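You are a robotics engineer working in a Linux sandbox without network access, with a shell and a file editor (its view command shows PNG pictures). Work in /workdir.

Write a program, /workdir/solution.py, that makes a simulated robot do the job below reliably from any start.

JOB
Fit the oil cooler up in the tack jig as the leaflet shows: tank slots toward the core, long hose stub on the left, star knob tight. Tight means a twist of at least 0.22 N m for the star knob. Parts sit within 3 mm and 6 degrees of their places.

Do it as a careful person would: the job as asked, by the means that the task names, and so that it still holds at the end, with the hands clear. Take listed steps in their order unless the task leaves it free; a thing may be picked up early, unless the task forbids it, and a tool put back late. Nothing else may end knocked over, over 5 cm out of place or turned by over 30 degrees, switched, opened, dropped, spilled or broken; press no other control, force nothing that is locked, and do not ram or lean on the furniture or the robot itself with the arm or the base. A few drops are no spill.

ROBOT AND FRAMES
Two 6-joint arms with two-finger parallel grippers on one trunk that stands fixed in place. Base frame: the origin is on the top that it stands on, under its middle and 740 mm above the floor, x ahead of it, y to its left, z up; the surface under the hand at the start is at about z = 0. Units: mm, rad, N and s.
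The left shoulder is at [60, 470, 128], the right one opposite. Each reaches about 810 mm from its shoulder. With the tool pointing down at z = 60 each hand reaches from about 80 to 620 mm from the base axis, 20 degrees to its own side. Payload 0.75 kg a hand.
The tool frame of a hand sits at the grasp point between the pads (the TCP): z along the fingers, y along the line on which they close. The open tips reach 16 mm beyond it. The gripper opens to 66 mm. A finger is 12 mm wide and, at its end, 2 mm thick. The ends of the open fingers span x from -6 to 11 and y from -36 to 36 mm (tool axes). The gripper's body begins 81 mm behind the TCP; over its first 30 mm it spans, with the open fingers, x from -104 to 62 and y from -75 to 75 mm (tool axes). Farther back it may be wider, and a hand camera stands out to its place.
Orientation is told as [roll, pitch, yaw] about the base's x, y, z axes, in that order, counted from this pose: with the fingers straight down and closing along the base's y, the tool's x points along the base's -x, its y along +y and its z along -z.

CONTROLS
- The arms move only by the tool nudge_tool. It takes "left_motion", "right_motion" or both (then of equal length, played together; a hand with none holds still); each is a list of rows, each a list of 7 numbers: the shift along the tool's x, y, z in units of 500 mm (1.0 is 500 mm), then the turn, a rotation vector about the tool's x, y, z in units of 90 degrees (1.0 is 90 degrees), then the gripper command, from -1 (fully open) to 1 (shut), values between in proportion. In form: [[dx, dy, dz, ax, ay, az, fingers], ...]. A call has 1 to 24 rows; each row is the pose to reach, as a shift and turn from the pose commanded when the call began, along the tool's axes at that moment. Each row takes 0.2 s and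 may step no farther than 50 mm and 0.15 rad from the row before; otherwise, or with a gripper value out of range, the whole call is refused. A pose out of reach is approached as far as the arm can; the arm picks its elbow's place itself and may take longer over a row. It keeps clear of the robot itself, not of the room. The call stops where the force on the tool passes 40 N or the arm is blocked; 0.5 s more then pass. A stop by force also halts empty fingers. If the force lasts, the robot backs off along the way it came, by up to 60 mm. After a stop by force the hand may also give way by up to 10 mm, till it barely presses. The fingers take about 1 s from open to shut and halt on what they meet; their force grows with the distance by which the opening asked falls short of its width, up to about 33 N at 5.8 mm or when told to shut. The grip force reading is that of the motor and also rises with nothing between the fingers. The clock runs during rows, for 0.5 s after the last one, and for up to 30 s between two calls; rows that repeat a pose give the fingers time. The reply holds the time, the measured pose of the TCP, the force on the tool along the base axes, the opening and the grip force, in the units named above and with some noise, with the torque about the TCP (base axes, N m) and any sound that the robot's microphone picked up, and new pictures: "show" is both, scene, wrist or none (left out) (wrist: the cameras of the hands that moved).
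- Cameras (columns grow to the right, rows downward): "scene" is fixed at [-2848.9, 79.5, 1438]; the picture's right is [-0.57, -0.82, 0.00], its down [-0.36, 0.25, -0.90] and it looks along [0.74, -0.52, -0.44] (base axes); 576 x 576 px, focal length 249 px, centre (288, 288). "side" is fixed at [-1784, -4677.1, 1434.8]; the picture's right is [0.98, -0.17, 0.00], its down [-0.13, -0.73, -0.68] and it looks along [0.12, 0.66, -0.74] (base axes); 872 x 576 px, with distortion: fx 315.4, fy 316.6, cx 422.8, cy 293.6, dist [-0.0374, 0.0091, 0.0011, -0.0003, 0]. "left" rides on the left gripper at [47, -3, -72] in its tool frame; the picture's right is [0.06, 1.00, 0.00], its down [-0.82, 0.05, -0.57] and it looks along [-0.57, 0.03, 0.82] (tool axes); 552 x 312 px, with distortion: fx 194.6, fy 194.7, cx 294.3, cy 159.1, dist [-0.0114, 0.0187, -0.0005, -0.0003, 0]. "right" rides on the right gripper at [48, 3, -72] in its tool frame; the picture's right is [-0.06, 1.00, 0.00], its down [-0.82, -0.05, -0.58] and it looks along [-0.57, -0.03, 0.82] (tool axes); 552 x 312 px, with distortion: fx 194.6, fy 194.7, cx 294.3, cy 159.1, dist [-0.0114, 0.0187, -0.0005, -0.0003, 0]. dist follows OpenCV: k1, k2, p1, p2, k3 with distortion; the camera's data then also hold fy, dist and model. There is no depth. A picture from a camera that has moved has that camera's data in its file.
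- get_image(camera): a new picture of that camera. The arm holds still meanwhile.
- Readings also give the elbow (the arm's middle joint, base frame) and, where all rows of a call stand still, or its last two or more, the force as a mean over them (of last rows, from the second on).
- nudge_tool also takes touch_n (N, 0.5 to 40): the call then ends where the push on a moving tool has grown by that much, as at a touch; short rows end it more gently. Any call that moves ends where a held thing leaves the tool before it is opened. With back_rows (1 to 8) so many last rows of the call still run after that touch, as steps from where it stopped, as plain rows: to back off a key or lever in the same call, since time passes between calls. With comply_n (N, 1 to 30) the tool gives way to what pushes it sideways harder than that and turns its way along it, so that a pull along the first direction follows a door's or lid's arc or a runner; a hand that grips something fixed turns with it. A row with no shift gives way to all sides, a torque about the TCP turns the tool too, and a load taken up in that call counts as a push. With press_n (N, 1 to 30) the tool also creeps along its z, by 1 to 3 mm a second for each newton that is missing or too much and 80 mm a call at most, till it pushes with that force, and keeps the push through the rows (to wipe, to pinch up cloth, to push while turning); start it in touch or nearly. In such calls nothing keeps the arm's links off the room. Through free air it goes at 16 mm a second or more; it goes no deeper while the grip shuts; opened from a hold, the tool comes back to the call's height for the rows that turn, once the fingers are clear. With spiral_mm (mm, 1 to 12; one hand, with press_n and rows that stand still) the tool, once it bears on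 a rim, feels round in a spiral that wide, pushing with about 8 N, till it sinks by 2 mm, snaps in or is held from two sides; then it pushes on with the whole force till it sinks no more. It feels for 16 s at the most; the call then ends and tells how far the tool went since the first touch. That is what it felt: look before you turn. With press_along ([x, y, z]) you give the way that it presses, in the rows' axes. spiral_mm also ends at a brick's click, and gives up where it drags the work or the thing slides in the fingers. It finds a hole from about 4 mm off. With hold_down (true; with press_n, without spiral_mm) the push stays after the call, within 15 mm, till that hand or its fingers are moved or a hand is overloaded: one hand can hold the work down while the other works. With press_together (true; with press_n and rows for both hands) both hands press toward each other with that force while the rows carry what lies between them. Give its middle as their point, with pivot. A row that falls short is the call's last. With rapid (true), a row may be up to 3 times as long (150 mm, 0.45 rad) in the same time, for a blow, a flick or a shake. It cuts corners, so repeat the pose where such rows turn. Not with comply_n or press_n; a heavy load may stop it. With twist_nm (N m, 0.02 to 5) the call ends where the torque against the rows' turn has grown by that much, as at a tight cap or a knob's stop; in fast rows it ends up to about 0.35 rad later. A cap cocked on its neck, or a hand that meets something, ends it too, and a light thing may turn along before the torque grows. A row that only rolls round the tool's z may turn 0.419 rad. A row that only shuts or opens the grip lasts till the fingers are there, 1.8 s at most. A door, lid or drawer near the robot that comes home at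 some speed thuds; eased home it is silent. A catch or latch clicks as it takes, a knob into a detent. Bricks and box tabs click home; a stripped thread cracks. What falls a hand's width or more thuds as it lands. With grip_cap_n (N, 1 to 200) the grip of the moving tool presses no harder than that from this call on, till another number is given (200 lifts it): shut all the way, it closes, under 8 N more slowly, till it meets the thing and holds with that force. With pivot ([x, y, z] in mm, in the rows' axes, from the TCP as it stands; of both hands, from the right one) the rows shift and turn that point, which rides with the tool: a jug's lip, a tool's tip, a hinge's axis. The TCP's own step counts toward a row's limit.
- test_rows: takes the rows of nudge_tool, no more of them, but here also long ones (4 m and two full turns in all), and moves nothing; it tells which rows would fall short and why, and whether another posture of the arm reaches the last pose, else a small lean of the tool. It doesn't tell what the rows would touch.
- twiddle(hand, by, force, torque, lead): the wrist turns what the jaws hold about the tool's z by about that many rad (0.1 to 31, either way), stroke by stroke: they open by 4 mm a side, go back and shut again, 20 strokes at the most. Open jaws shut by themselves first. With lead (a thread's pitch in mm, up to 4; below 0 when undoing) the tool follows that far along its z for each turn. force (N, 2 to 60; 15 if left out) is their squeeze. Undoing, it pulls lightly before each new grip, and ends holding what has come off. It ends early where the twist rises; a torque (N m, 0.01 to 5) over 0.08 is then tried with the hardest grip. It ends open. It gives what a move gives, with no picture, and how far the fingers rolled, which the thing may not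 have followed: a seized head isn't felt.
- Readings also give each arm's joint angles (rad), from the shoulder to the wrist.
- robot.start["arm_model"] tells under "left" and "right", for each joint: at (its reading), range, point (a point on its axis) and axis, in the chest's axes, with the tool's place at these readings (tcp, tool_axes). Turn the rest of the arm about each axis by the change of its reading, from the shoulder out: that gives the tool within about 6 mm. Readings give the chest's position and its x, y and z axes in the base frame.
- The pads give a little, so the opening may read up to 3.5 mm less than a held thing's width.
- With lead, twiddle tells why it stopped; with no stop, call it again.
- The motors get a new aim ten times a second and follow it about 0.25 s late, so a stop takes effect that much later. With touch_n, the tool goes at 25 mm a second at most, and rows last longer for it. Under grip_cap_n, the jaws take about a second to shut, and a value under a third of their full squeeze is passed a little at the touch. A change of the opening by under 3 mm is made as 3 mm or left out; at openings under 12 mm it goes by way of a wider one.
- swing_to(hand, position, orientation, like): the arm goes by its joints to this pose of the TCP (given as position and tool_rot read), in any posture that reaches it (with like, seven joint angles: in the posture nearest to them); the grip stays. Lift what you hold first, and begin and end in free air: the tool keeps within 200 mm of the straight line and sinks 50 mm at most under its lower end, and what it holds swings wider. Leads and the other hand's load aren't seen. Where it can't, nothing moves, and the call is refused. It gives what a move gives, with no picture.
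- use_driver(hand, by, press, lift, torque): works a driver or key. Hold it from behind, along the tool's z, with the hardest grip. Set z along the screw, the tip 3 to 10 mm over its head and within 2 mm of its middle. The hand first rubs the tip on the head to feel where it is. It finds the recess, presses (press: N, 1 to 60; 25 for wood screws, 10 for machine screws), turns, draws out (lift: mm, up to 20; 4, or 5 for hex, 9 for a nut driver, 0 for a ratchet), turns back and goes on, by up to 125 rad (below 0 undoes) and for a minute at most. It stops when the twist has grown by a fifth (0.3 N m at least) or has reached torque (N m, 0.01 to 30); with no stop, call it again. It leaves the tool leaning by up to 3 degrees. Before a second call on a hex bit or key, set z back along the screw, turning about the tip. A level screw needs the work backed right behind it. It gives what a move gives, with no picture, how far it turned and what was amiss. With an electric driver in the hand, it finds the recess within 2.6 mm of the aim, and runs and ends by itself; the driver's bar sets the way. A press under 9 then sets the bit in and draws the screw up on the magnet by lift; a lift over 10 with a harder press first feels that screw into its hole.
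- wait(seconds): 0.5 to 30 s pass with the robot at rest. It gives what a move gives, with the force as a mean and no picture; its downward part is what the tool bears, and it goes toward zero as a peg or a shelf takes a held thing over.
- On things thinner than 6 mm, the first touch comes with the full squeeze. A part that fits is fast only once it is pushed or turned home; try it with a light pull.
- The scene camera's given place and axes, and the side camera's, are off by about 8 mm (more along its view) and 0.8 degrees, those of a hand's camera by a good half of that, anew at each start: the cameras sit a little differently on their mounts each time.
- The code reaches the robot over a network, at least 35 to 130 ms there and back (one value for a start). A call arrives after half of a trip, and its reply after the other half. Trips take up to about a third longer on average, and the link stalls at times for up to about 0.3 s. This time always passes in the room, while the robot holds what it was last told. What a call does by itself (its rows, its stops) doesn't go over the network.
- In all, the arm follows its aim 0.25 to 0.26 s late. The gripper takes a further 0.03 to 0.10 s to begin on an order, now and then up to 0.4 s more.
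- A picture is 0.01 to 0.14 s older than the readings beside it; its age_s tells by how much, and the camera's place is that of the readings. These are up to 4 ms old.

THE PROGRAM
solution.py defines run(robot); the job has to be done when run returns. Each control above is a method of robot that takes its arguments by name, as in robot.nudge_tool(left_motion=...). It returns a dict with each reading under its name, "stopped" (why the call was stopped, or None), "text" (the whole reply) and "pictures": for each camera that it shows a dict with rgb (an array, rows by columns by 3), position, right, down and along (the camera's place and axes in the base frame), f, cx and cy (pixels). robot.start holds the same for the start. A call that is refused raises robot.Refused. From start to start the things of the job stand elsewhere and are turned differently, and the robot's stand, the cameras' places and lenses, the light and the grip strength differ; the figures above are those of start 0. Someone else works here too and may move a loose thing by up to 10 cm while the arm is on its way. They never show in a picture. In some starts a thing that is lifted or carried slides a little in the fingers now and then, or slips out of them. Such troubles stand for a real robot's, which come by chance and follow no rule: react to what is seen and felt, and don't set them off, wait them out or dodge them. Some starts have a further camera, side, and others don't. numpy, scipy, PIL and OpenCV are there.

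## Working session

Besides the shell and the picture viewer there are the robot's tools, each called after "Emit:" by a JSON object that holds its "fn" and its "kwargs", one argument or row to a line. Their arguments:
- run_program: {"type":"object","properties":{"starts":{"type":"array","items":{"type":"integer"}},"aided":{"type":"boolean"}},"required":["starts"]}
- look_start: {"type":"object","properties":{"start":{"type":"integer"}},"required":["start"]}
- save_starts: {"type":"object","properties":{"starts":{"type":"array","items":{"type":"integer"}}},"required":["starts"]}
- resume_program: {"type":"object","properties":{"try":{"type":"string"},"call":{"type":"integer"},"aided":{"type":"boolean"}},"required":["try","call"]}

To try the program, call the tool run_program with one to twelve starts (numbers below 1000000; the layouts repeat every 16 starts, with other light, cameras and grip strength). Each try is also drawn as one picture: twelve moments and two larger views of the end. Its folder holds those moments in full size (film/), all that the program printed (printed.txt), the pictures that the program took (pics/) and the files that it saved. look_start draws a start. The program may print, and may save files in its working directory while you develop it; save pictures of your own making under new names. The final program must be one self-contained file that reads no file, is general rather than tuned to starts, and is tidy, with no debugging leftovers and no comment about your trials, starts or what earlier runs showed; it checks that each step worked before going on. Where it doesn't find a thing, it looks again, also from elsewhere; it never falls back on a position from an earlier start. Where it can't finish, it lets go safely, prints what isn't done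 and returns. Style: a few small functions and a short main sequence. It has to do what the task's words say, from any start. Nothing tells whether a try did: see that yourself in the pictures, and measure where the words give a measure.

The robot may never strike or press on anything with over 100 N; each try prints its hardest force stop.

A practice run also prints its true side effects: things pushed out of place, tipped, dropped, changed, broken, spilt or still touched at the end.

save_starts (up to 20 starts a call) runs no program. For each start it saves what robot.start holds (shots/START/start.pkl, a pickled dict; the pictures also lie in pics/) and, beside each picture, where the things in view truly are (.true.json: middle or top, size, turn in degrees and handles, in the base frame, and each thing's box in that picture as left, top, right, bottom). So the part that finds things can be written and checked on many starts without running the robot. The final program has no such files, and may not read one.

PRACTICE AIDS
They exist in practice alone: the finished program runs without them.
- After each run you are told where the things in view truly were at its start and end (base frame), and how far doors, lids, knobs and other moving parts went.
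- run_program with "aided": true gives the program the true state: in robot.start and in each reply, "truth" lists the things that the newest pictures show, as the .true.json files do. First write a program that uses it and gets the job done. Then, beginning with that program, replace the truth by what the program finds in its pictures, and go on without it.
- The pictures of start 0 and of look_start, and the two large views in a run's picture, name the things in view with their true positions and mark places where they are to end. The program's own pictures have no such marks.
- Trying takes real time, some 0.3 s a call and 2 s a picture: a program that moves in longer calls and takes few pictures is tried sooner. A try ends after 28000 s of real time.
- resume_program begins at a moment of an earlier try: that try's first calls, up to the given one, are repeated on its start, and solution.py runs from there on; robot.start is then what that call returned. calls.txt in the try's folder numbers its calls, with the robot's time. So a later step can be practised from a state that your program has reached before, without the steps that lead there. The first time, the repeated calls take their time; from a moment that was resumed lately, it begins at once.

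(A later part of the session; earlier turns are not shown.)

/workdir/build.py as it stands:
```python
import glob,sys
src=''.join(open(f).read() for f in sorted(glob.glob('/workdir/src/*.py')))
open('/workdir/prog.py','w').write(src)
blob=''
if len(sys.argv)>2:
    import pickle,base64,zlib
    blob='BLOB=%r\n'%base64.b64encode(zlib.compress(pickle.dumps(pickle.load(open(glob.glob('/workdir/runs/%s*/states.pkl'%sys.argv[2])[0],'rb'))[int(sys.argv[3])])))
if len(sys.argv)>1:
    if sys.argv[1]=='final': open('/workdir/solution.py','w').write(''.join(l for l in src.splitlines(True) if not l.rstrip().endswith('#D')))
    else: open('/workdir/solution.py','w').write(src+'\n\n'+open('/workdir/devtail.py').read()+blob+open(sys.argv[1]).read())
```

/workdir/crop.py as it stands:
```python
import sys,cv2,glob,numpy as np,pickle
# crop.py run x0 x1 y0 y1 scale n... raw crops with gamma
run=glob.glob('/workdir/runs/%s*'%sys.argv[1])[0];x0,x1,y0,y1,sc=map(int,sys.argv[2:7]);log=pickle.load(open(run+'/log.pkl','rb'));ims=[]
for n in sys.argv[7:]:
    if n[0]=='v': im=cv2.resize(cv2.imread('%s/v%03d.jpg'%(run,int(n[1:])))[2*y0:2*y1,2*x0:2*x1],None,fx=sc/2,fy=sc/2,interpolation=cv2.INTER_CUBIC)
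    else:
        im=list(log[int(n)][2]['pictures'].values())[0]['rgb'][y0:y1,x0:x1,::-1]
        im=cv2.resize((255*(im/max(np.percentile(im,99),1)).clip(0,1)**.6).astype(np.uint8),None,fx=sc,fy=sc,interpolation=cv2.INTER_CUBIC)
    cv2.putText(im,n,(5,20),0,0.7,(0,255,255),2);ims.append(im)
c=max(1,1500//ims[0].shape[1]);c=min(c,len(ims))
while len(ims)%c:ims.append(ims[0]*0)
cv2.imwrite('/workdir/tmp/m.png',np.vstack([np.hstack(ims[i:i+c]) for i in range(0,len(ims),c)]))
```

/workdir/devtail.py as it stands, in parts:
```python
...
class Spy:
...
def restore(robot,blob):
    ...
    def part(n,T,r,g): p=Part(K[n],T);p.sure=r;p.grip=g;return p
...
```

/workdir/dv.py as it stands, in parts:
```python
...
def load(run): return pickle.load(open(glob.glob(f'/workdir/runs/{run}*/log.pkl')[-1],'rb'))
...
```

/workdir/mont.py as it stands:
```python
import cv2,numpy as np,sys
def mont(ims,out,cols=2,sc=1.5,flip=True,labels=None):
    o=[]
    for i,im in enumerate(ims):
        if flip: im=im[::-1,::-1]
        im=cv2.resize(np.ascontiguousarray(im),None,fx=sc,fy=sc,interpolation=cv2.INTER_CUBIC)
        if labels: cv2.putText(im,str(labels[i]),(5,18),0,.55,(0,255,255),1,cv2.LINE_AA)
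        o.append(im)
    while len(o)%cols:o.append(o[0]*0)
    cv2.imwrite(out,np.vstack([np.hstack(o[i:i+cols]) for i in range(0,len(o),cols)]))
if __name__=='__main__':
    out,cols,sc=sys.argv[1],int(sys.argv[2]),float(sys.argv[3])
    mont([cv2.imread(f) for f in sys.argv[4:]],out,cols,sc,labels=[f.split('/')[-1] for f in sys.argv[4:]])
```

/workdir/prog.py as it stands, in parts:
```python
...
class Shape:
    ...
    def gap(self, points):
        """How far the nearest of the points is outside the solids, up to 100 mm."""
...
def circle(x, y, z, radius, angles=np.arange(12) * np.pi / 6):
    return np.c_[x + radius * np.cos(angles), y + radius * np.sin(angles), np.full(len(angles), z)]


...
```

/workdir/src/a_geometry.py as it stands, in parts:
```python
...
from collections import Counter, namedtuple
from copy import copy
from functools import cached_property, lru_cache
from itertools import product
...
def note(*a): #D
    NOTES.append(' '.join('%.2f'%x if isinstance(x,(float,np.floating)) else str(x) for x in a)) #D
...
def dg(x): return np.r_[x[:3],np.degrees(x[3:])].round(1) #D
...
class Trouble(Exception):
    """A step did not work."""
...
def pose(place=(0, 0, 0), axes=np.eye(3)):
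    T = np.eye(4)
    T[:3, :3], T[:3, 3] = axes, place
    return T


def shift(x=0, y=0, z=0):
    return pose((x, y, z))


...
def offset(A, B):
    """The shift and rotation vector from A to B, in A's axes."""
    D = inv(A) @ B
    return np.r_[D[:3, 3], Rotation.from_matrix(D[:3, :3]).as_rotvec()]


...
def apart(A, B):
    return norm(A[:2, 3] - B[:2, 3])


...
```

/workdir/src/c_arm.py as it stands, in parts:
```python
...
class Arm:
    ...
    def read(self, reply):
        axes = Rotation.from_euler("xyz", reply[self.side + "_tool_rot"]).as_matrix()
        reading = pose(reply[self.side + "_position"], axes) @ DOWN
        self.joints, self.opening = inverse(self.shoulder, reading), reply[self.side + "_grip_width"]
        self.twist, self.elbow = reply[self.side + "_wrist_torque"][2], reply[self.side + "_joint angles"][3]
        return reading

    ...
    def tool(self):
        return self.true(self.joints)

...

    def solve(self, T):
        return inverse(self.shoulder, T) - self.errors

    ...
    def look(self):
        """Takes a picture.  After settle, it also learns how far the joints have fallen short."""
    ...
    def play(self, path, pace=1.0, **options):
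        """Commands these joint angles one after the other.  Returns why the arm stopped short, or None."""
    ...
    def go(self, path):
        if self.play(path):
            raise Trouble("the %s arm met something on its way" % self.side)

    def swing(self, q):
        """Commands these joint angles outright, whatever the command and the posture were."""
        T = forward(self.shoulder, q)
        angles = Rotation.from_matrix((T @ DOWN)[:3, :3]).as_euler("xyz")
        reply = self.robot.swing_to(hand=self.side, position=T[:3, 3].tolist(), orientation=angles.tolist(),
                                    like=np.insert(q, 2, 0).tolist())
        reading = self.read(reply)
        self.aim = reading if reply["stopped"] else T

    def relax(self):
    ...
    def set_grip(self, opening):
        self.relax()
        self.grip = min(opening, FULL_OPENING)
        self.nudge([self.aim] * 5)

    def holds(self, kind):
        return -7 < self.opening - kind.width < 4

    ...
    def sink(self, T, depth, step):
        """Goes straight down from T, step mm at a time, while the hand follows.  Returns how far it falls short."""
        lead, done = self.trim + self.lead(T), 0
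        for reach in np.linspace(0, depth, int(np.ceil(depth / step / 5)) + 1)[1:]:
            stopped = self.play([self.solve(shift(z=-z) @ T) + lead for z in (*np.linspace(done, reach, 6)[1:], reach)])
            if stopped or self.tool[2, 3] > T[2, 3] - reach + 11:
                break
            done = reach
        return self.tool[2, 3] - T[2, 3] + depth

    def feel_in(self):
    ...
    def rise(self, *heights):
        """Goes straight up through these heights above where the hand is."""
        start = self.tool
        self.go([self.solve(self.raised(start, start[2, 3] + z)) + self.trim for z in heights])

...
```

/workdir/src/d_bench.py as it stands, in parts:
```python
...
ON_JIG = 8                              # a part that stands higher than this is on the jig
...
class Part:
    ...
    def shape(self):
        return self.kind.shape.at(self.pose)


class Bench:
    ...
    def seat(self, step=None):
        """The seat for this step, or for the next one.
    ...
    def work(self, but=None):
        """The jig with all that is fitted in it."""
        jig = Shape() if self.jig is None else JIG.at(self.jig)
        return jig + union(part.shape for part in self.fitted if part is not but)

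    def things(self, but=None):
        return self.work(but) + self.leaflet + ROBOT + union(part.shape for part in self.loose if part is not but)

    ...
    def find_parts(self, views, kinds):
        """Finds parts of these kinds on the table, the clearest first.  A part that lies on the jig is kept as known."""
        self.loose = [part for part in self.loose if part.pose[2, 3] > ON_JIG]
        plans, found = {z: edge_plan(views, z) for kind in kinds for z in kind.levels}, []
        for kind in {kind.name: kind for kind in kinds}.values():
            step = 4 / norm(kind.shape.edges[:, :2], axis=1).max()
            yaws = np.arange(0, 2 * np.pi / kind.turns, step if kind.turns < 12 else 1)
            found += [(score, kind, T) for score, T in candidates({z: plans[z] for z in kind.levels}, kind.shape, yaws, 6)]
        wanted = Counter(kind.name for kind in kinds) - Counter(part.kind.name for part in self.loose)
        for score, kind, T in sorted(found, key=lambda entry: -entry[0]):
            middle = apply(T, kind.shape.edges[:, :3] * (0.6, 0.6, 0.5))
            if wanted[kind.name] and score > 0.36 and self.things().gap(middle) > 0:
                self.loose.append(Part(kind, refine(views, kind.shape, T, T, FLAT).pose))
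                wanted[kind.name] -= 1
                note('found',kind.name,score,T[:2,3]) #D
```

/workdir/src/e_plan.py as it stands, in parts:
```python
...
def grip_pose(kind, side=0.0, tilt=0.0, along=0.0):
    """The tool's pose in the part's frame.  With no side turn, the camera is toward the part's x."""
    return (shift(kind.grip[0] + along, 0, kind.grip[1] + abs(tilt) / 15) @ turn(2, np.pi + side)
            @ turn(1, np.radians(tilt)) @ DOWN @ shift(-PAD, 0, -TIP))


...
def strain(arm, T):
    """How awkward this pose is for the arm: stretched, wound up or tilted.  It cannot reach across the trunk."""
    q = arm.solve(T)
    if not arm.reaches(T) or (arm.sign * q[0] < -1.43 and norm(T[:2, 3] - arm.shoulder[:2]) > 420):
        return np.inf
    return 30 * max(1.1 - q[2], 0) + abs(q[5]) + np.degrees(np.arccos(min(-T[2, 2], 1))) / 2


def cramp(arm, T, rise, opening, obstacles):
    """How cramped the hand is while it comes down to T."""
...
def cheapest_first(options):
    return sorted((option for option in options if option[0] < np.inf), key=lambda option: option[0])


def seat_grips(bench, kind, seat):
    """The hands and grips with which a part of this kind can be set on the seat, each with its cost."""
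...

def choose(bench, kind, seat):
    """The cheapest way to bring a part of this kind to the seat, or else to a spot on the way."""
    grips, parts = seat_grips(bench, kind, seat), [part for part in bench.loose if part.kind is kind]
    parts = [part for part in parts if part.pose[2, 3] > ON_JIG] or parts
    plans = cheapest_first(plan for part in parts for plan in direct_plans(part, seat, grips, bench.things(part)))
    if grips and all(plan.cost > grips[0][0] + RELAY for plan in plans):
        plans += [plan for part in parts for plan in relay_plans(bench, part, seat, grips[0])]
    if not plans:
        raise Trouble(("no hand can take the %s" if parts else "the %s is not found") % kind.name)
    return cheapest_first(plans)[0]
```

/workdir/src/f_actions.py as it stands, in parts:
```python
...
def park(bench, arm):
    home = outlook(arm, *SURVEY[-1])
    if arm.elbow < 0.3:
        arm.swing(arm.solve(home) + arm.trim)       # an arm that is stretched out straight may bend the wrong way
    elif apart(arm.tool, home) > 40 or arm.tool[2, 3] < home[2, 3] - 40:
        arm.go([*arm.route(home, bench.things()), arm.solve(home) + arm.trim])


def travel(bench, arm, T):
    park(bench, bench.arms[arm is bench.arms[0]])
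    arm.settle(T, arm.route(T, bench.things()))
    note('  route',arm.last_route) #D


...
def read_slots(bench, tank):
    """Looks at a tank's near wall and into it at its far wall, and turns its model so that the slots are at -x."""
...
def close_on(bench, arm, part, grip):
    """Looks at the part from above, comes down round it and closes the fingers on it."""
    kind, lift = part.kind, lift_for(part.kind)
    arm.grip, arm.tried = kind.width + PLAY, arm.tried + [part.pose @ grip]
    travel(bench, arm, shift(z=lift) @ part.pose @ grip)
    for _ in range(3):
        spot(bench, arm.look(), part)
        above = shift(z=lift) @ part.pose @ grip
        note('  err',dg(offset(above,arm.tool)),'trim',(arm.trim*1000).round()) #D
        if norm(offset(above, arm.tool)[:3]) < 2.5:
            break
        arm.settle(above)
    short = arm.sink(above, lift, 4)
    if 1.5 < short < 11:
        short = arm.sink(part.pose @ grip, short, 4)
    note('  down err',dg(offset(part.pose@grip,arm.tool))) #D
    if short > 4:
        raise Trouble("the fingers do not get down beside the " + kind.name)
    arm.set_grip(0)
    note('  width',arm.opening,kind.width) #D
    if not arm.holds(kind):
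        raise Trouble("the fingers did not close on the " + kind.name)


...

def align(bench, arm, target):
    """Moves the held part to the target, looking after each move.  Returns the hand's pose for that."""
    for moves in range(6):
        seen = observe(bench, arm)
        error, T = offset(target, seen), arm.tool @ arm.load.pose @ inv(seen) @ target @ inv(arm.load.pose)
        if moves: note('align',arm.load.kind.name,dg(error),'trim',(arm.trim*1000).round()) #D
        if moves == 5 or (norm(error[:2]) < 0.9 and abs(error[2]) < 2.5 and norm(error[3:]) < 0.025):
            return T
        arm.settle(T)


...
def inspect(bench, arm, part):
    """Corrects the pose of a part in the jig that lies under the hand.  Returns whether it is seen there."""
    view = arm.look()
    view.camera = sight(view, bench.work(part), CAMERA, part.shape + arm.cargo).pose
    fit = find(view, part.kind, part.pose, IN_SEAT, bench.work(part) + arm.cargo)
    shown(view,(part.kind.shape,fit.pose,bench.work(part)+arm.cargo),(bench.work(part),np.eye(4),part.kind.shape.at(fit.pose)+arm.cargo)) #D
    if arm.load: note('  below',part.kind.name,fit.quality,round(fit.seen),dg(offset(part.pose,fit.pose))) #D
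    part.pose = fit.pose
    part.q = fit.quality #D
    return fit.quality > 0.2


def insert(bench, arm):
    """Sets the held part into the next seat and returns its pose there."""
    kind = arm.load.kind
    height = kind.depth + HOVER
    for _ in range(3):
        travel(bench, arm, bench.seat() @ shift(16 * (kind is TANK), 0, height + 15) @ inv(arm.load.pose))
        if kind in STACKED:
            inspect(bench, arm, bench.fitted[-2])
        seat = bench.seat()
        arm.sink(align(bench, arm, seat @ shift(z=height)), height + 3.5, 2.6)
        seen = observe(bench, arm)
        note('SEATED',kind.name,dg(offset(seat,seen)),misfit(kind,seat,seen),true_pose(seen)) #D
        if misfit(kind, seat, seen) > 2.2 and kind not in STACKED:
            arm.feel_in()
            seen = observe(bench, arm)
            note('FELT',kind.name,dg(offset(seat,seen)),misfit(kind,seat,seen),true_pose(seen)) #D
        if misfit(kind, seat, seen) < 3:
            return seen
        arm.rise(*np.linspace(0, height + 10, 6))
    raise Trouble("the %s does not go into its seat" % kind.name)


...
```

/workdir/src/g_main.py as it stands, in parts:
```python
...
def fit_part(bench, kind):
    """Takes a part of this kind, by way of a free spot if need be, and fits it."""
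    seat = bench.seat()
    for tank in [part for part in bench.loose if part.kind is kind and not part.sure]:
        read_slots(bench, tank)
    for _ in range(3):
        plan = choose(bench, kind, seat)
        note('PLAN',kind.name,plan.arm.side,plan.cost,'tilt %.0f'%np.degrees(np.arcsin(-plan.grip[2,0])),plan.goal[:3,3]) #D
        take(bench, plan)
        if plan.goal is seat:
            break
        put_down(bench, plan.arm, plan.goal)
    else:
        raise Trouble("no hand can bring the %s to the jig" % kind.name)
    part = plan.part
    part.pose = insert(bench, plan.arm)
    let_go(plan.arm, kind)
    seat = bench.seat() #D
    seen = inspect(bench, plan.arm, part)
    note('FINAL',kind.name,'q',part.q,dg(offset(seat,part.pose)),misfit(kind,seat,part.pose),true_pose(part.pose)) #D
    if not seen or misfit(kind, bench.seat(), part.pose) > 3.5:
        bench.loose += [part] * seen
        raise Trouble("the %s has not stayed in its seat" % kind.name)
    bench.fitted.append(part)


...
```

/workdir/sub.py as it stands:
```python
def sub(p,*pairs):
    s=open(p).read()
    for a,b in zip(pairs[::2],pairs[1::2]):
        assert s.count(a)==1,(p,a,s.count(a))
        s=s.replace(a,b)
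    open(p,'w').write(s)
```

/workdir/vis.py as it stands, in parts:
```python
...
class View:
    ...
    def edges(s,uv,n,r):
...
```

```bash
cd /workdir && cp -r src old/src_023 && cat sub.py && python3 - <<'E'
from sub import sub
sub('src/c_arm.py',
'''        """Goes straight down from T, step mm at a time, while the hand follows.  Returns how far it falls short."""
''','''        """Goes straight down from T, step mm at a time, as long as the hand follows."""
''',
'''            stopped = self.play([self.solve(shift(z=-z) @ T) + lead for z in (*np.linspace(done, reach, 6)[1:], reach)])
            if stopped or self.tool[2, 3] > T[2, 3] - reach + 11:
                break
            done = reach
        return self.tool[2, 3] - T[2, 3] + depth
''','''            path = [self.solve(shift(z=-z) @ T) + lead for z in (*np.linspace(done, reach, 6)[1:], reach)]
            if self.play(path) or self.above(T) > 11 - reach:
                break
            done = reach
''',
'''    def solve(self, T):
''','''    def above(self, T):
        return self.tool[2, 3] - T[2, 3]

    def solve(self, T):
''',
'''        reply = self.robot.swing_to(hand=self.side, position=T[:3, 3].tolist(), orientation=angles.tolist(),
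                                    like=np.insert(q, 2, 0).tolist())
        reading = self.read(reply)
        self.aim = reading if reply["stopped"] else T
''','''        with suppress(self.robot.Refused):
            reply = self.robot.swing_to(hand=self.side, position=T[:3, 3].tolist(), orientation=angles.tolist(),
                                        like=np.insert(q, 2, 0).tolist())
            reading = self.read(reply)
            self.aim = reading if reply["stopped"] else T
''',
'''"""Commands these joint angles outright, whatever the command and the posture were."""''',
'''"""Commands these joint angles outright, whatever the command and the posture were, if there is a way."""''')
sub('src/a_geometry.py','from copy import copy\n','from contextlib import suppress\nfrom copy import copy\n')
sub('src/f_actions.py',
'''    short = arm.sink(above, lift, 4)
    if 1.5 < short < 11:
        short = arm.sink(part.pose @ grip, short, 4)
    note('  down err',dg(offset(part.pose@grip,arm.tool))) #D
    if short > 4:
        raise Trouble("the fingers do not get down beside the " + kind.name)
    arm.set_grip(0)
    note('  width',arm.opening,kind.width) #D
    if not arm.holds(kind):
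        raise Trouble("the fingers did not close on the " + kind.name)
''','''    goal = part.pose @ grip
    arm.sink(above, lift, 4)
    if 1.5 < arm.above(goal) < 11:
        arm.sink(goal, arm.above(goal), 4)
    note('  down err',dg(offset(goal,arm.tool))) #D
    if arm.above(goal) > 4:
        raise Trouble("the fingers do not get down beside the " + kind.name)
    arm.set_grip(0)
    note('  width',arm.opening,kind.width,dg(offset(goal,arm.tool))) #D
    if not arm.holds(kind) or arm.above(goal) > 5:
        raise Trouble("the fingers did not close round the " + kind.name)
''','fit.quality > 0.2\n','fit.quality > 0.16\n')
sub('src/f_actions.py','''    elif apart(arm.tool, home) > 40 or arm.tool[2, 3] < home[2, 3] - 40:''','''    if apart(arm.tool, home) > 40 or arm.above(home) < -40:''')
E
grep -n "sink(" src/*.py
```

```text
def sub(p,*pairs):
    s=open(p).read()
    for a,b in zip(pairs[::2],pairs[1::2]):
        assert s.count(a)==1,(p,a,s.count(a))
        s=s.replace(a,b)
    open(p,'w').write(s)
src/c_arm.py:150:    def sink(self, T, depth, step):
src/f_actions.py:84:    arm.sink(above, lift, 4)
src/f_actions.py:86:        arm.sink(goal, arm.above(goal), 4)
src/f_actions.py:138:    arm.sink(above @ inv(part.pose), 15, 3.2)
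src/f_actions.py:181:        arm.sink(align(bench, arm, seat @ shift(z=height)), height + 3.5, 2.6)
```

```bash
cd /workdir && export OMP_NUM_THREADS=1 OPENBLAS_NUM_THREADS=1 && grep -n "strap\|TROUBLE" runs/022_start19/notes.txt | cut -c1-190 | tail -22; cat t13.py; python3 - <<'E'
from dv import *
log=load('022_start19')
for i in range(314,357):
    n,k,o=log[i]
    if n=='get_image':
        print(i,k,[ (t['centre'],t['yaw'],t['tilt']) for t in o['truth'] if 'strap' in t['name']])
E
```

```text
202:#291 spot strap right q 0.81 158 moved [-2.1 -0.6 -0.6  0.1  0.  -0.6] at [489.38 -17.79  -0.64] ('hold-down strap', [487.0, -15.0, 5.0], -34.0)
204:#293 spot strap right q 0.82 153 moved [ 0.2  0.1 -0.2  0.  -0.1  0. ] at [489.42 -17.6   -0.88] ('hold-down strap', [487.0, -15.0, 5.0], -34.0)
210:#305 PLAN strap left 24.25 tilt 0 [283.76  49.34  98.  ]
212:#309 spot strap left q 0.75 171 moved [-0.   1.8 -0.3 -0.1  0.3  0.1] at [423.41  52.    -0.34] ('hold-down strap', [422.0, 54.0, 5.0], 0.0)
214:#311 spot strap left q 0.78 175 moved [ 0.  -0.2 -0.1 -0.   0.1 -0. ] at [423.62  52.04  -0.48] ('hold-down strap', [422.0, 54.0, 5.0], 0.0)
219:#316 TROUBLE the strap has left the hand
221:#355 found strap 0.50 [354.  58.]
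223:#355 TROUBLE no hand can take the strap
225:#391 found strap 0.55 [354.  58.]
227:#391 TROUBLE no hand can take the strap
229:#427 found strap 0.52 [354.  58.]
231:#427 TROUBLE no hand can take the strap
233:#463 found strap 0.51 [354.  58.]
235:#463 TROUBLE no hand can take the strap
237:#499 found strap 0.52 [354.  58.]
239:#499 TROUBLE no hand can take the strap
241:#535 found strap 0.55 [354.  58.]
243:#535 TROUBLE no hand can take the strap
245:#571 found strap 0.51 [354.  58.]
247:#571 TROUBLE no hand can take the strap
249:#607 found strap 0.51 [354.  58.]
251:#607 TROUBLE no hand can take the strap
# replay first survey of runs with the present code
from dv import *
import prog
for run in sys.argv[1:]:
    r=Replay(run);b=Bench(r);NOTES.clear();t0=time.time()
    imgs=[i for i,l in enumerate(r.log) if l[0]=='get_image'][:18];views=[]
    for i in imgs:
        side=r.log[i][1]['camera'];arm=b.arms[side=='right'];arm.read(r.log[i-1][2]);r.i=i-1;views.append(arm.look())
    try: b.get_bearings(views)
    except Trouble as e: print(run,e);continue
    b.find_parts(views,b.missing)
    J=shift(248.5,50) if b.jig[0,3]>225 else shift(198.5,100)
    tr=logged_truth(r.log[:imgs[-1]+1]);out=[]
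    sc={}
    for n in NOTES:
        if n.startswith('found'): sc.setdefault(n[6:9],[]).append(n.split('[')[0].split()[-1])
    for p in b.loose:
        X=J@inv(b.jig)@p.pose;k,T=min(tr,key=lambda t:apart(t[1],X));per=2*np.pi/p.kind.turns/(2 if p.kind is TANK else 1)
        dy=(heading(X)-heading(T)+per/2)%per-per/2
        out.append('%s%s %.1f %.0f (%s)'%(p.kind.name.split()[-1][:4],'' if k.split()[-1]==p.kind.name.split()[-1] else '!!'+k,apart(T,X),np.degrees(dy)*(p.kind.turns<12),sc[p.kind.name[:3] ].pop(0)))
    print(run,'%.0fs'%(time.time()-t0),dg(offset(J,b.jig))[[0,1,5]],len(b.sightings),'leaf',len(b.leaflet.edges)>0,len(b.loose),*out,flush=True)
    b.follow_jig(views);print('   ',NOTES[-1])
321 {'camera': 'left'} [([350.0, 61.0, 11.0], 0.0, 30)]
323 {'camera': 'left'} [([350.0, 61.0, 11.0], 0.0, 30)]
325 {'camera': 'left'} [([350.0, 61.0, 11.0], 0.0, 30)]
327 {'camera': 'left'} [([350.0, 61.0, 11.0], 0.0, 30)]
329 {'camera': 'left'} [([350.0, 61.0, 11.0], 0.0, 30)]
331 {'camera': 'left'} [([350.0, 61.0, 11.0], 0.0, 30)]
333 {'camera': 'left'} [([350.0, 61.0, 11.0], 0.0, 30)]
335 {'camera': 'left'} [([350.0, 61.0, 11.0], 0.0, 30)]
337 {'camera': 'left'} [([350.0, 61.0, 11.0], 0.0, 30)]
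339 {'camera': 'right'} [([350.0, 61.0, 11.0], 0.0, 30)]
341 {'camera': 'right'} [([350.0, 61.0, 11.0], 0.0, 30)]
343 {'camera': 'right'} [([350.0, 61.0, 11.0], 0.0, 30)]
345 {'camera': 'right'} [([350.0, 61.0, 11.0], 0.0, 30)]
347 {'camera': 'right'} [([350.0, 61.0, 11.0], 0.0, 30)]
349 {'camera': 'right'} [([350.0, 61.0, 11.0], 0.0, 30)]
351 {'camera': 'right'} [([350.0, 61.0, 11.0], 0.0, 30)]
353 {'camera': 'right'} [([350.0, 61.0, 11.0], 0.0, 30)]
355 {'camera': 'right'} [([350.0, 61.0, 11.0], 0.0, 30)]
```

```bash
cd /workdir && export OMP_NUM_THREADS=1 OPENBLAS_NUM_THREADS=1 && cat x_k.py x_sw.py x_spiral.py; time python3 t10.py 022_start19 | tail -1; python3 -c "
import pickle;print(sorted(pickle.load(open('runs/022_start19/states.pkl','rb')))[-22:])"; sed -n 312,320p runs/022_start19/calls.txt | cut -c1-200; python3 crop.py 022_start19 0 552 0 312 1 331 333 335 337 351 353
```

```text
@dev
def run(robot):
    b=restore(robot,BLOB);kind=KNOB;seat=b.jig@shift(42,0,115.5)@turn(2,np.pi/2)
    for _ in range(5):
        plan=choose(b,kind,seat);arm=plan.arm
        held=take(b,plan)
        if plan.goal is seat: break
        put_down(b,arm,kind,held,plan.goal)
    T=insert(b,arm,kind,held,seat)
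    def tq(): r=LOG[-1][2];return 'tq',r['left_wrist_torque'],'F',r['left_ft_force'],'lag',((inverse(arm.shoulder,arm.aim)-arm.joints)*1000).round(),'w',arm.opening
    for i in range(14):
        q=inverse(arm.shoulder,arm.aim);ang=2.6-q[5]
        end=inverse(arm.shoulder,shift(z=-1.25*ang/2/np.pi)@arm.aim);end[5]=2.6
        stop=arm.play([end],0.8,twist_nm=0.15)
        note('turned',stop,arm.joints[5],*tq())
        if stop:
            for k in range(12):
                q=inverse(arm.shoulder,arm.aim);q[5]+=0.03;arm.play([q,q]);note('  probe',arm.joints[5],*tq())
                if abs(LOG[-1][2]['left_wrist_torque'][2])>0.5:break
            if k<11:break
        arm.set_grip(54)
        q=inverse(arm.shoulder,arm.aim);q[5]-=np.pi/3*int((q[5]+2.7)/(np.pi/3));arm.play([q],2.5)
        held,tool=observe(b,arm,kind,held);note('knob',LOG[-2][2]['t'],dg(offset(seat,tool@held))[:3],'held',dg(offset(inv(plan.grip),held)),true_pose(tool@held))
        arm.set_grip(0)
    let_go(arm,CORE);inspect(b,arm,KNOB,shift(z=-7.5)@seat@turn(2,-arm.joints[5]))
def exp(robot):
    side=SIDE;a=Arm.__new__(Arm);a.robot,a.side,a.sign=robot,side,1 if side=='left' else -1
    a.shoulder=np.array([60.,470*a.sign,128]);a.errors=np.zeros(6);a.trim=TRIM;a.grip=GRIP;a.load=None;a.aim=a.read(robot.start)
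    def show(w): print(w,'t',LOG[-1][2]['t'],a.tool[:3,3].round(1),'cmd-q',((inverse(a.shoulder,a.aim)-a.joints)*1000).round(),a.elbow,a.opening,LOG[-1][2][side+'_ft_force'],LOG[-1][2]['stopped'])
    show('start')
    a.swing(a.joints+a.trim if side=='left' else a.solve(outlook(a,*SURVEY[-1]))+a.trim);show('swing');print(a.reply['text'][-400:] if 0 else [l for l in a.reply['text'].split('\n') if not l.startswith(('left_','right_','truth','chest'))])
    a.rise(5,10,20,30,30);show('rise')
    T=shift(60,60,0)@a.tool
    for i in range(2):
        a.settle(T);show('settle');print(dg(offset(T,a.tool)),(a.trim*1000).round())
run=dev(exp)
@dev
def run(robot):
    b=restore(robot,BLOB);arm=[a for a in b.arms if a.load][0];kind=arm.load.kind
    seat=next_seat(b)@shift(z=THREAD*(kind is KNOB))
    t0=robot.start['t'];print(arm.tool[:3,3],robot.start[arm.side+'_ft_force'])
    arm.rise(-1,-1)
    r=robot.nudge_tool(**{arm.side+'_motion':[[0,0,0,0,0,0,1]]*2},press_n=6,spiral_mm=4,press_along=list(arm.tool[:3,:3].T@[0,0,-1]))
    print([l for l in r['text'].split('\n') if not l.startswith(('left_','right_','chest','truth','left j','right j'))],r['stopped'],r['t']-t0,[k for k in r if not k.startswith(('left','right'))])
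    old=arm.aim;rd=arm.read(r);print(arm.tool[:3,3],r[arm.side+'_ft_force'],dg(offset(old,rd)))
    seen=observe(b,arm);print(dg(offset(seat,seen)),true_pose(seen))
    r=robot.nudge_tool(**{arm.side+'_motion':[[0,0,-0.06,0,0,0,1]]*3});print(dg(offset(rd,arm.read(r))))
73 37
[260, 269, 272, 274, 276, 278, 280, 282, 285, 289, 298, 305, 315, 316, 355, 391, 427, 463, 499, 535, 571, 607]
312 634.4 s nudge_tool
313 636.3 s nudge_tool
314 637.1 s nudge_tool
315 639.2 s nudge_tool
316 641.8 s nudge_tool
317 642.8 s nudge_tool
318 645.2 s nudge_tool
319 649.1 s nudge_tool
320 652.2 s nudge_tool
real	4m1.730s
user	4m0.068s
sys	0m6.840s
```

View /workdir/tmp/m.png

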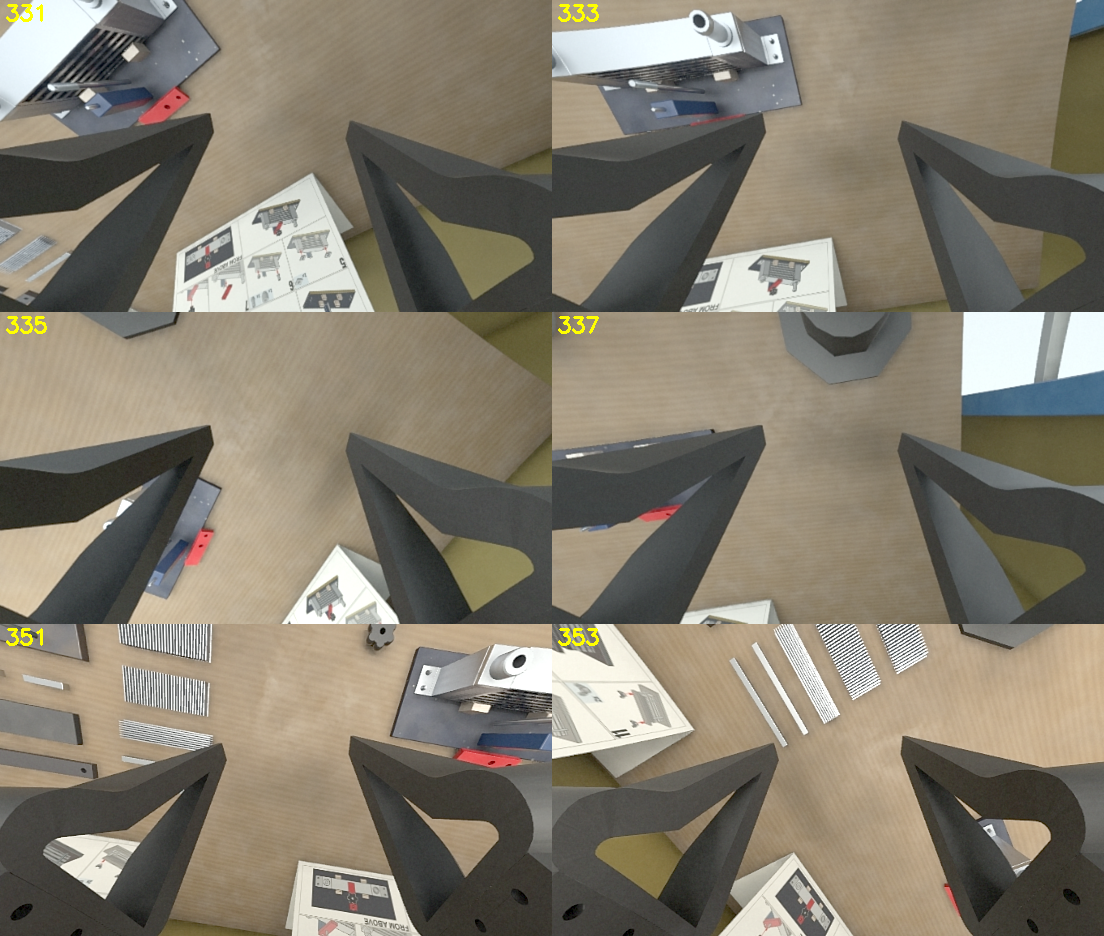

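```bash
cd /workdir && export OMP_NUM_THREADS=1 OPENBLAS_NUM_THREADS=1 && python3 - <<'E'
from sub import sub
sub('src/e_plan.py',
'''def choose(bench, kind, seat):
    """The cheapest way to bring a part of this kind to the seat, or else to a spot on the way."""
    grips, parts = seat_grips(bench, kind, seat), [part for part in bench.loose if part.kind is kind]
    parts = [part for part in parts if part.pose[2, 3] > ON_JIG] or parts
''','''def choose(bench, parts, seat):
    """The cheapest way to bring one of these parts to the seat, or else to a spot on the way; or None."""
    grips = seat_grips(bench, parts[0].kind, seat)
    parts = [part for part in parts if part.pose[2, 3] > ON_JIG] or parts
''',
'''    if not plans:
        raise Trouble(("no hand can take the %s" if parts else "the %s is not found") % kind.name)
    return cheapest_first(plans)[0]
''','''    return min(plans, key=lambda plan: plan.cost, default=None)
''')
sub('src/f_actions.py',
'''def align(bench, arm, target):''','''def drag_clear(bench, part):
    """Presses the fingertips on a low part and draws it over the table to where there is more room."""
    kind, obstacles = part.kind, bench.things(part)
    away = max(circle(0, 0, 0, 50), key=lambda step: obstacles.gap(part.shape.edges[:, :3] + step))
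    poses = [part.pose @ shift(z=kind.levels[-1] - kind.grip[1]) @ grip_pose(kind, side, tilt)
             for side, tilt in product((np.pi / 2, -np.pi / 2), (0, -15, 15, -28, 28))]
    options = cheapest_first((strain(arm, T) + strain(arm, shift(*away) @ T) + cramp(arm, T, 30, 21, obstacles), arm, T)
                             for arm, T in product(bench.arms, poses))
    for _, arm, T in options[:1]:
        arm.grip = 21
        note('DRAG',arm.side,away,T[:3,3],T[:3,2]) #D
        travel(bench, arm, shift(z=30) @ T)
        arm.look()
        arm.sink(shift(z=30) @ T, 37, 3)
        arm.go([arm.solve(shift(*away[:2] * share, -7) @ T) + arm.trim for share in np.linspace(0, 1, 12)])
        arm.rise(10, 30)


def align(bench, arm, target):''')
sub('src/g_main.py',
'''    seat = bench.seat()
    for tank in [part for part in bench.loose if part.kind is kind and not part.sure]:
        read_slots(bench, tank)
    for _ in range(3):
        plan = choose(bench, kind, seat)
''','''    seat, parts = bench.seat(), [part for part in bench.loose if part.kind is kind]
    if not parts:
        raise Trouble("the %s is not found" % kind.name)
    for tank in [part for part in parts if not part.sure]:
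        read_slots(bench, tank)
    for _ in range(3):
        plan = choose(bench, parts, seat)
        part = plan.part if plan else parts[0]
        low = part.pose[2, 3] + kind.levels[-1] < 20
        if not plan or (low and bench.work().gap(part.shape.edges[:, :3]) < 0):
            if low:
                drag_clear(bench, part)
            raise Trouble("there was no room to take the " + kind.name)
''','''    part = plan.part
    part.pose = insert''','''    part.pose = insert''')
sub('src/d_bench.py','(0.6, 0.6, 0.5)','(0.3, 0.3, 0.5)')
E
cat > x_r.py <<'E'
_run=run
@dev
def run(robot):
    global Bench
    b=restore(robot,BLOB);Bench=lambda r:b
    for a in b.arms: a.elbow=robot.start[a.side+'_joint angles'][3]
    _run(robot)
E
python3 build.py x_r.py 022_start19 316 && grep -n "call" runs/022_start19/calls.txt | head -3; head -3 runs/022_start19/calls.txt
```

```text
1 2.5 s nudge_tool
2 6.6 s nudge_tool
3 9.0 s nudge_tool
```

Emit:
{"fn": "resume_program", "kwargs": {
  "try": "022_start19",
  "call": 316,
  "aided": true
}}

```text
start 19: the program ran to its end; ended at 1422 s after 417 calls; force stops 0; side effects: none; picture: runs/024_start19/film.png
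truly, at the start (base frame, mm): small core middle [506.0, 381.0, 43.0], turned -18.0 degrees; hold-down strap middle [487.0, -15.0, 5.0], turned -34.0 degrees; foot plate middle [429.0, 204.0, 8.0], turned 148.0 degrees; slotted tank middle [343.0, 335.0, 38.0], turned 81.0 degrees; foot plate middle [426.0, -154.0, 8.0], turned 172.0 degrees; slotted tank middle [310.0, -160.0, 38.0], turned -135.0 degrees; tank lid middle [432.0, 94.0, 6.0], turned 138.0 degrees; short threaded boss middle [446.0, -237.0, 12.0], turned -129.0 degrees; star knob middle [200.0, -169.0, 14.0], turned 125.0 degrees; tack jig middle [271.0, 50.0, 61.0], turned -90.0 degrees; leaflet middle [711.0, -5.0, 133.0], turned -90.0 degrees
truly, at the end (base frame, mm): small core middle [248.0, 51.0, 55.0], turned -90.0 degrees; hold-down strap middle [281.0, 51.0, 103.0], turned -90.0 degrees; slotted tank middle [248.0, 149.0, 54.0], turned 90.0 degrees; tank lid middle [248.0, -48.0, 92.0], turned 90.0 degrees; slotted tank middle [248.0, -48.0, 54.0], turned -90.0 degrees; tank lid middle [249.0, 149.0, 92.0], turned 90.0 degrees; long hose stub middle [249.0, 149.0, 112.0], turned 101.0 degrees; short threaded boss middle [248.0, -48.0, 102.0], turned -69.0 degrees; star knob middle [290.0, 50.0, 122.0], turned -177.0 degrees; wide fin middle [247.0, -495.0, 5.0], turned -90.0 degrees; wide fin middle [332.0, -495.0, 5.0], turned -90.0 degrees; narrow fin middle [407.0, -495.0, 5.0], turned -90.0 degrees; long bar middle [460.0, -495.0, 5.0], turned -90.0 degrees; long bar middle [505.0, -495.0, 5.0], turned -90.0 degrees; brazing fixture middle [260.0, -730.0, 47.0], turned -90.0 degrees; graphite block middle [423.0, -730.0, 5.0], turned -90.0 degrees
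Trouble: there was no room to take the strap.
Trouble: there was no room to take the strap.
Trouble: there was no room to take the strap.
Trouble: there was no room to take the strap.
Trouble: there was no room to take the strap.
The oil cooler is fitted up and the star knob is tight.
t 1422.3 calls 418 cpu 119
```

```bash
cd /workdir && export OMP_NUM_THREADS=1 OPENBLAS_NUM_THREADS=1 && grep -v "cal \|mount" runs/024_start19/notes.txt | head -60 | cut -c1-200; python3 - <<'E'
from dv import *
log=load('024_start19')
last=None
for i,(n,k,o) in enumerate(log[:300]):
    s=[ (t['centre'],t['yaw'],t['tilt']) for t in o.get('truth') or [] if 'strap' in t['name']]
    if s and s!=last: print(i,n,s);last=s
    if n=='nudge_tool':
        for side in('left','right'):
            if side+'_motion' in k and o[side+'_position'][2]<70: print('   ',i,side,o[side+'_position'],o[side+'_ft_force'],o[side+'_grip_width'])
E
```

```text
#39 follow [np.float64(0.47473207127262335), np.float64(0.21806558083954244)] [ 0.   0.1 -0.  -0.   0.  -0.1]
#39 found strap 0.53 [354.  58.]
#39 found star knob 0.47 [ 204. -170.]
#39 DRAG left [50.  0.  0.] [353.16  58.4   26.39] [-0.26  0.   -0.97]
#41   route (12, np.int64(110), False)
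#47 TROUBLE there was no room to take the strap
#85 follow [np.float64(0.45951866043068207), np.float64(0.45947205764083815)] [-0.   0.  -0.  -0.   0.  -0.1]
#85 found strap 0.52 [354.  58.]
#85 found star knob 0.47 [ 204. -170.]
#85 DRAG left [50.  0.  0.] [353.53  57.79  26.39] [-0.26  0.   -0.97]
#87   route (12, np.int64(110), False)
#93 TROUBLE there was no room to take the strap
#131 follow [np.float64(0.4704912625934383), np.float64(0.20838208764808708)] [ 0.2 -0.1  0.  -0.   0.  -0. ]
#131 found strap 0.51 [354.  58.]
#131 found star knob 0.44 [ 202. -172.]
#131 DRAG left [50.  0.  0.] [354.79  58.17  26.39] [-0.26  0.   -0.97]
#133   route (12, np.int64(110), False)
#139 TROUBLE there was no room to take the strap
#177 follow [np.float64(0.4866450280240735), np.float64(0.4864820667059865)] [-0.3 -0.   0.  -0.   0.   0.1]
#177 found strap 0.57 [356.  58.]
#177 found star knob 0.48 [ 204. -170.]
#177 DRAG left [50.  0.  0.] [355.22  57.97  26.39] [-0.26  0.   -0.97]
#179   route (12, np.int64(110), False)
#185 TROUBLE there was no room to take the strap
#223 follow [np.float64(0.4889651413019515), np.float64(0.4878222622939569)] [ 0.  -0.1 -0.  -0.   0.  -0.1]
#223 found strap 0.69 [368.  56.]
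#223 found star knob 0.46 [ 204. -170.]
#223 DRAG left [50.  0.  0.] [365.07  56.4   25.  ] [ 0.  0. -1.]
#225   route (12, np.int64(110), False)
#231 TROUBLE there was no room to take the strap
#269 follow [np.float64(0.4756377081470839), np.float64(0.21227367684682874)] [ 0.3  0.1 -0.  -0.   0.   0. ]
#269 found strap 0.71 [376.  54.]
#269 found star knob 0.45 [ 204. -170.]
#269 PLAN strap left 82.08 tilt 40 [426.03  89.37  -0.06]
#271   route (12, np.int64(155), False)
#272 spot strap left q 0.83 143 moved [ 0.6  1.9 -1.3  0.   0.3  0.2] at [373.81  54.74  -1.26] ('hold-down strap', [373.0, 55.0, 5.0], -2.0)
#272   err [-0.9  1.1 -1.8  0.2  0.3 -0. ] trim [-4.  3. -6. -1.  1.  3.]
#274   down err [-0.8  0.7 -1.3 -0.1 -0.2 -0.1]
#276   width 25.90 26 [-0.2  0.4 -1.3  0.1 -0.  -0.1]
#277   route (12, np.int64(125), False)
#278   held q 0.74 0.74 163 [-0.2  0.  -0.4  0.1  0.   0.1] w 25.90
#283 PLAN strap left 19.31 tilt 0 [284.07  49.33  97.99]
#284   route (12, np.int64(125), False)
#285 spot strap left q 0.73 175 moved [-1.4 -0.7 -0.8 -0.   0.3 -0.1] at [427.34  86.98  -0.76] ('hold-down strap', [426.0, 89.0, 5.0], 0.0)
#285   err [ 1.3  2.  -2.4 -0.4  0.2 -0.7] trim [-4. -2. -1.  6.  0.  0.]
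#287 spot strap left q 0.76 175 moved [-0.2  0.  -0.  -0.   0.2  0. ] at [427.34  86.83  -0.79] ('hold-down strap', [426.0, 89.0, 5.0], 0.0)
#287   err [ 1.  -0.4  2.6  0.   0.7  0.2] trim [-3. -5. -1.  1. -1.  1.]
#289 spot strap left q 0.76 167 moved [ 0.2  0.  -0.1 -0.   0.1  0. ] at [427.32  87.06  -0.87] ('hold-down strap', [426.0, 89.0, 5.0], 0.0)
#289   err [-1.3  0.1 -1.2 -0.   0.1  0.2] trim [-3. -6.  4.  0. -3. -0.]
#291   down err [ 1.4 -0.  -0.6 -0.1 -0.1  0.1]
#293   width 25.90 26 [ 2.5 -1.1  2.   0.3 -0.   0.1]
#295   route (12, np.int64(170), False)
#296   held q 0.60 0.60 176 [ 0.2  0.  -0.2 -0.   0.5 -0. ] w 25.90 scene q 0.58 663 [ 0.5  0.2  0.9  0.5  0.2 -0. ] EST strap [-0.1  0.1  0. ]
#298   held q 0.58 0.58 176 [ 0.   0.   0.1  0.  -0.1 -0.1] w 25.90 scene q 0.56 634 [ 0.7  0.1  1.   0.5  0.3 -0. ] EST strap [-0.1  0.4 -0. ]
#298 align strap [-0.1  0.4 -0.5  0.1  0.   0.2] trim [-4. -7.  6. -2. -3.  4.]
#302   held q 0.54 0.56 176 [ 0.1 -0.1  0.3  0.  -0.6 -0.1] w 25.90 scene q 0.53 618 [ 1.2 -0.2  1.   0.6  0.2 -0. ] EST strap [ 0.2  0.3 -0.2]
#302 SEATED strap [ 0.2  0.3 -0.2  0.1  0.3 -0.4] 0.32 ('hold-down strap', [281.0, 50.0, 103.0], -90.0)
#306 FINAL strap q 0.67 [-0.5  0.7 -0.1 -0.1 -0.  -0.4] 0.86 ('hold-down strap', [281.0, 51.0, 103.0], -90.0)
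#306 PLAN star knob right 47.78 tilt 0 [156.1  -70.74   0.04]
#310   route (12, np.int64(110), False)
0 start [([350.0, 61.0, 11.0], 0.0, 30)]
    43 left [354.4, 61.5, 50.3] [0.6, -1.7, 2.1] 21.5
    44 left [354.9, 61.2, 36.1] [0.9, -0.9, 4.2] 21.5
    45 left [359.5, 60.9, 33.0] [3.6, -4.6, 13.1] 21.5
46 nudge_tool [([350.0, 61.0, 11.0], 0.0, 29)]
    46 left [401.3, 60.9, 27.2] [-8.3, 9.0, -0.6] 21.5
    47 left [398.4, 64.2, 45.1] [0.2, -0.4, -3.2] 21.5
    87 left [354.3, 62.0, 61.5] [1.4, -2.3, 2.7] 21.5
    89 left [355.6, 61.0, 48.3] [0.5, -1.9, 3.1] 21.5
90 nudge_tool [([351.0, 61.0, 11.0], 0.0, 29)]
    90 left [355.4, 60.8, 36.4] [3.7, -3.7, 5.9] 21.5
    91 left [358.9, 59.5, 33.7] [-1.0, 2.4, 13.4] 21.5
92 nudge_tool [([351.0, 60.0, 11.0], 0.0, 28)]
    92 left [399.8, 59.5, 27.1] [-8.5, 9.0, -1.4] 21.5
    93 left [397.4, 62.9, 42.3] [0.1, -0.9, -3.2] 21.5
    133 left [354.8, 60.3, 59.8] [1.1, -2.2, 2.5] 21.5
    135 left [354.4, 61.1, 48.2] [0.5, -0.7, 1.6] 21.5
    136 left [354.7, 60.7, 36.6] [1.7, -1.8, 5.1] 21.5
    137 left [358.0, 60.1, 34.2] [2.3, -1.3, 13.3] 21.1
138 nudge_tool [([352.0, 60.0, 10.0], 0.0, 28)]
    138 left [402.2, 61.3, 26.8] [-9.1, 8.8, 0.2] 21.5
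    139 left [397.7, 65.9, 43.0] [-0.2, -0.4, -3.0] 21.5
    179 left [354.4, 60.1, 61.0] [-0.4, 0.5, 2.7] 21.5
    181 left [354.7, 62.0, 48.5] [1.2, -2.2, 1.9] 21.5
    182 left [354.7, 62.0, 36.9] [1.1, -1.3, 2.1] 21.5
183 nudge_tool [([354.0, 60.0, 5.0], 0.0, 0)]
    183 left [355.5, 61.3, 31.2] [-0.2, 2.4, 13.8] 20.7
184 nudge_tool [([366.0, 56.0, 5.0], -4.0, 0)]
    184 left [403.1, 60.6, 25.9] [-8.4, 9.0, -1.5] 21.5
    185 left [400.8, 63.3, 41.8] [-0.7, 0.2, -3.0] 21.5
    225 left [364.3, 60.5, 58.6] [-0.2, 0.8, 1.7] 20.7
    227 left [365.5, 58.3, 47.2] [-0.1, -0.8, 2.3] 20.7
    228 left [365.5, 58.6, 34.2] [-0.8, -1.0, 2.8] 20.7
    229 left [366.1, 57.0, 28.7] [0.8, -2.6, 16.1] 20.4
230 nudge_tool [([373.0, 55.0, 5.0], -2.0, 0)]
    230 left [413.2, 60.4, 25.7] [-6.6, 7.3, 0.6] 20.7
    231 left [409.8, 63.5, 42.1] [-0.2, -0.3, -3.2] 20.7
    271 left [373.2, 60.8, 51.2] [-1.5, 2.3, 1.1] 40.0
    273 left [372.9, 59.9, 35.8] [0.1, -1.1, 2.6] 40.0
    274 left [372.9, 60.0, 23.4] [2.4, -1.3, 1.8] 40.0
    275 left [373.0, 59.7, 23.8] [-1.2, -0.7, 0.2] 40.0
276 nudge_tool [([374.0, 55.0, 5.0], -2.0, 0)]
    276 left [372.6, 60.5, 23.0] [-3.3, 3.1, -0.7] 25.9
277 nudge_tool [([424.0, 88.0, 29.0], -1.0, 0)]
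    277 left [423.0, 94.5, 45.8] [0.5, -0.4, 0.9] 25.9
279 nudge_tool [([425.0, 90.0, 17.0], 0.0, 0)]
    279 left [423.9, 95.6, 34.7] [-0.2, 0.5, 1.0] 25.9
280 nudge_tool [([426.0, 89.0, 5.0], 0.0, 0)]
    280 left [425.0, 94.3, 22.3] [1.5, -0.6, 3.7] 25.9
    281 left [425.0, 94.3, 22.3] [0.6, -1.9, -2.1] 25.9
    282 left [424.9, 94.3, 22.4] [0.4, -1.3, -2.1] 34.8
    283 left [422.6, 96.7, 45.5] [-1.0, -0.3, -4.2] 34.8
    284 left [428.4, 87.4, 50.5] [0.9, -0.1, 2.9] 40.0
    286 left [426.0, 86.9, 45.5] [0.0, -0.3, 1.7] 40.0
    288 left [426.5, 84.9, 49.3] [2.3, -2.7, 2.5] 40.0
    290 left [426.8, 86.9, 35.4] [1.7, -0.9, 2.5] 40.0
    291 left [426.5, 87.2, 21.1] [1.5, -1.9, 2.8] 40.0
    292 left [425.5, 87.9, 18.4] [3.4, -3.2, 0.1] 40.0
293 nudge_tool [([425.0, 89.0, 5.0], 0.0, 0)]
    293 left [425.4, 88.3, 18.5] [1.9, -2.5, -0.3] 25.9
294 nudge_tool [([281.0, 51.0, 152.0], -90.0, 1)]
295 nudge_tool [([284.0, 51.0, 147.0], -90.0, 1)]
297 nudge_tool [([281.0, 50.0, 132.0], -90.0, 0)]
299 nudge_tool [([282.0, 50.0, 121.0], -90.0, 0)]
```

```bash
cd /workdir && export OMP_NUM_THREADS=1 OPENBLAS_NUM_THREADS=1 && python3 - <<'E'
from sub import sub
s=open('src/f_actions.py').read()
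a,b=s.index('def drag_clear'),s.index('def align')
s=s[:a]+'''def rake(bench, part):
    """Draws the fingertips over a low part, stroke by stroke, to work it out to where there is more room."""
    kind, obstacles = part.kind, bench.things(part)
    away = max(circle(0, 0, 0, 45), key=lambda step: obstacles.gap(part.shape.edges[:, :3] + step))
    top = shift(*-0.1 * away[:2], kind.levels[-1] - kind.grip[1]) @ part.pose
    poses = [top @ grip_pose(kind, side, tilt) for side, tilt in product((1.57, -1.57), (0, -15, 15, -28, 28))]
    options = [(strain(arm, T) + strain(arm, shift(*away) @ T) + cramp(arm, T, 30, 21, obstacles), arm, T)
               for arm, T in product(bench.arms, poses)]
    for _, arm, T in cheapest_first(options)[:1] * 4:
        arm.grip = 21
        note('DRAG',arm.side,away,T[:3,3],T[:3,2]) #D
        travel(bench, arm, shift(z=30) @ T)
        arm.sink(shift(z=30) @ T, 36, 3)
        arm.go([arm.solve(shift(*step[:2], -6) @ T) + arm.trim for step in np.linspace(0, away, 12)])


'''+s[b:]
open('src/f_actions.py','w').write(s)
sub('src/g_main.py','drag_clear','rake')
E
python3 build.py x_r.py 022_start19 316
```

```text
(no output)
```

Emit:
{"fn": "resume_program", "kwargs": {
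  "try": "022_start19",
  "call": 316,
  "aided": true
}}

```text
start 19: the program ran to its end; ended at 1154 s after 363 calls; force stops 0; side effects: none; picture: runs/025_start19/film.png
truly, at the start (base frame, mm): small core middle [506.0, 381.0, 43.0], turned -18.0 degrees; hold-down strap middle [487.0, -15.0, 5.0], turned -34.0 degrees; foot plate middle [429.0, 204.0, 8.0], turned 148.0 degrees; slotted tank middle [343.0, 335.0, 38.0], turned 81.0 degrees; foot plate middle [426.0, -154.0, 8.0], turned 172.0 degrees; slotted tank middle [310.0, -160.0, 38.0], turned -135.0 degrees; tank lid middle [432.0, 94.0, 6.0], turned 138.0 degrees; short threaded boss middle [446.0, -237.0, 12.0], turned -129.0 degrees; star knob middle [200.0, -169.0, 14.0], turned 125.0 degrees; tack jig middle [271.0, 50.0, 61.0], turned -90.0 degrees; leaflet middle [711.0, -5.0, 133.0], turned -90.0 degrees
truly, at the end (base frame, mm): small core middle [248.0, 51.0, 55.0], turned -90.0 degrees; hold-down strap middle [350.0, 61.0, 11.0], turned 0.0 degrees; slotted tank middle [248.0, 149.0, 54.0], turned 90.0 degrees; slotted tank middle [248.0, -48.0, 54.0], turned -90.0 degrees; star knob middle [200.0, -169.0, 14.0], turned 125.0 degrees; wide fin middle [247.0, -495.0, 5.0], turned -90.0 degrees; wide fin middle [332.0, -495.0, 5.0], turned -90.0 degrees; narrow fin middle [407.0, -495.0, 5.0], turned -90.0 degrees; long bar middle [460.0, -495.0, 5.0], turned -90.0 degrees; long bar middle [505.0, -495.0, 5.0], turned -90.0 degrees; brazing fixture middle [260.0, -730.0, 47.0], turned -90.0 degrees; graphite block middle [423.0, -730.0, 5.0], turned -90.0 degrees
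Trouble: there was no room to take the strap.
Trouble: there was no room to take the strap.
Trouble: there was no room to take the strap.
Trouble: there was no room to take the strap.
Trouble: there was no room to take the strap.
Trouble: there was no room to take the strap.
Trouble: there was no room to take the strap.
Trouble: there was no room to take the strap.
Trouble: there was no room to take the strap.
Trouble: there was no room to take the strap.
Not done: fitting the strap, fitting the star knob, tightening the star knob.
t None calls 364 cpu 114
```

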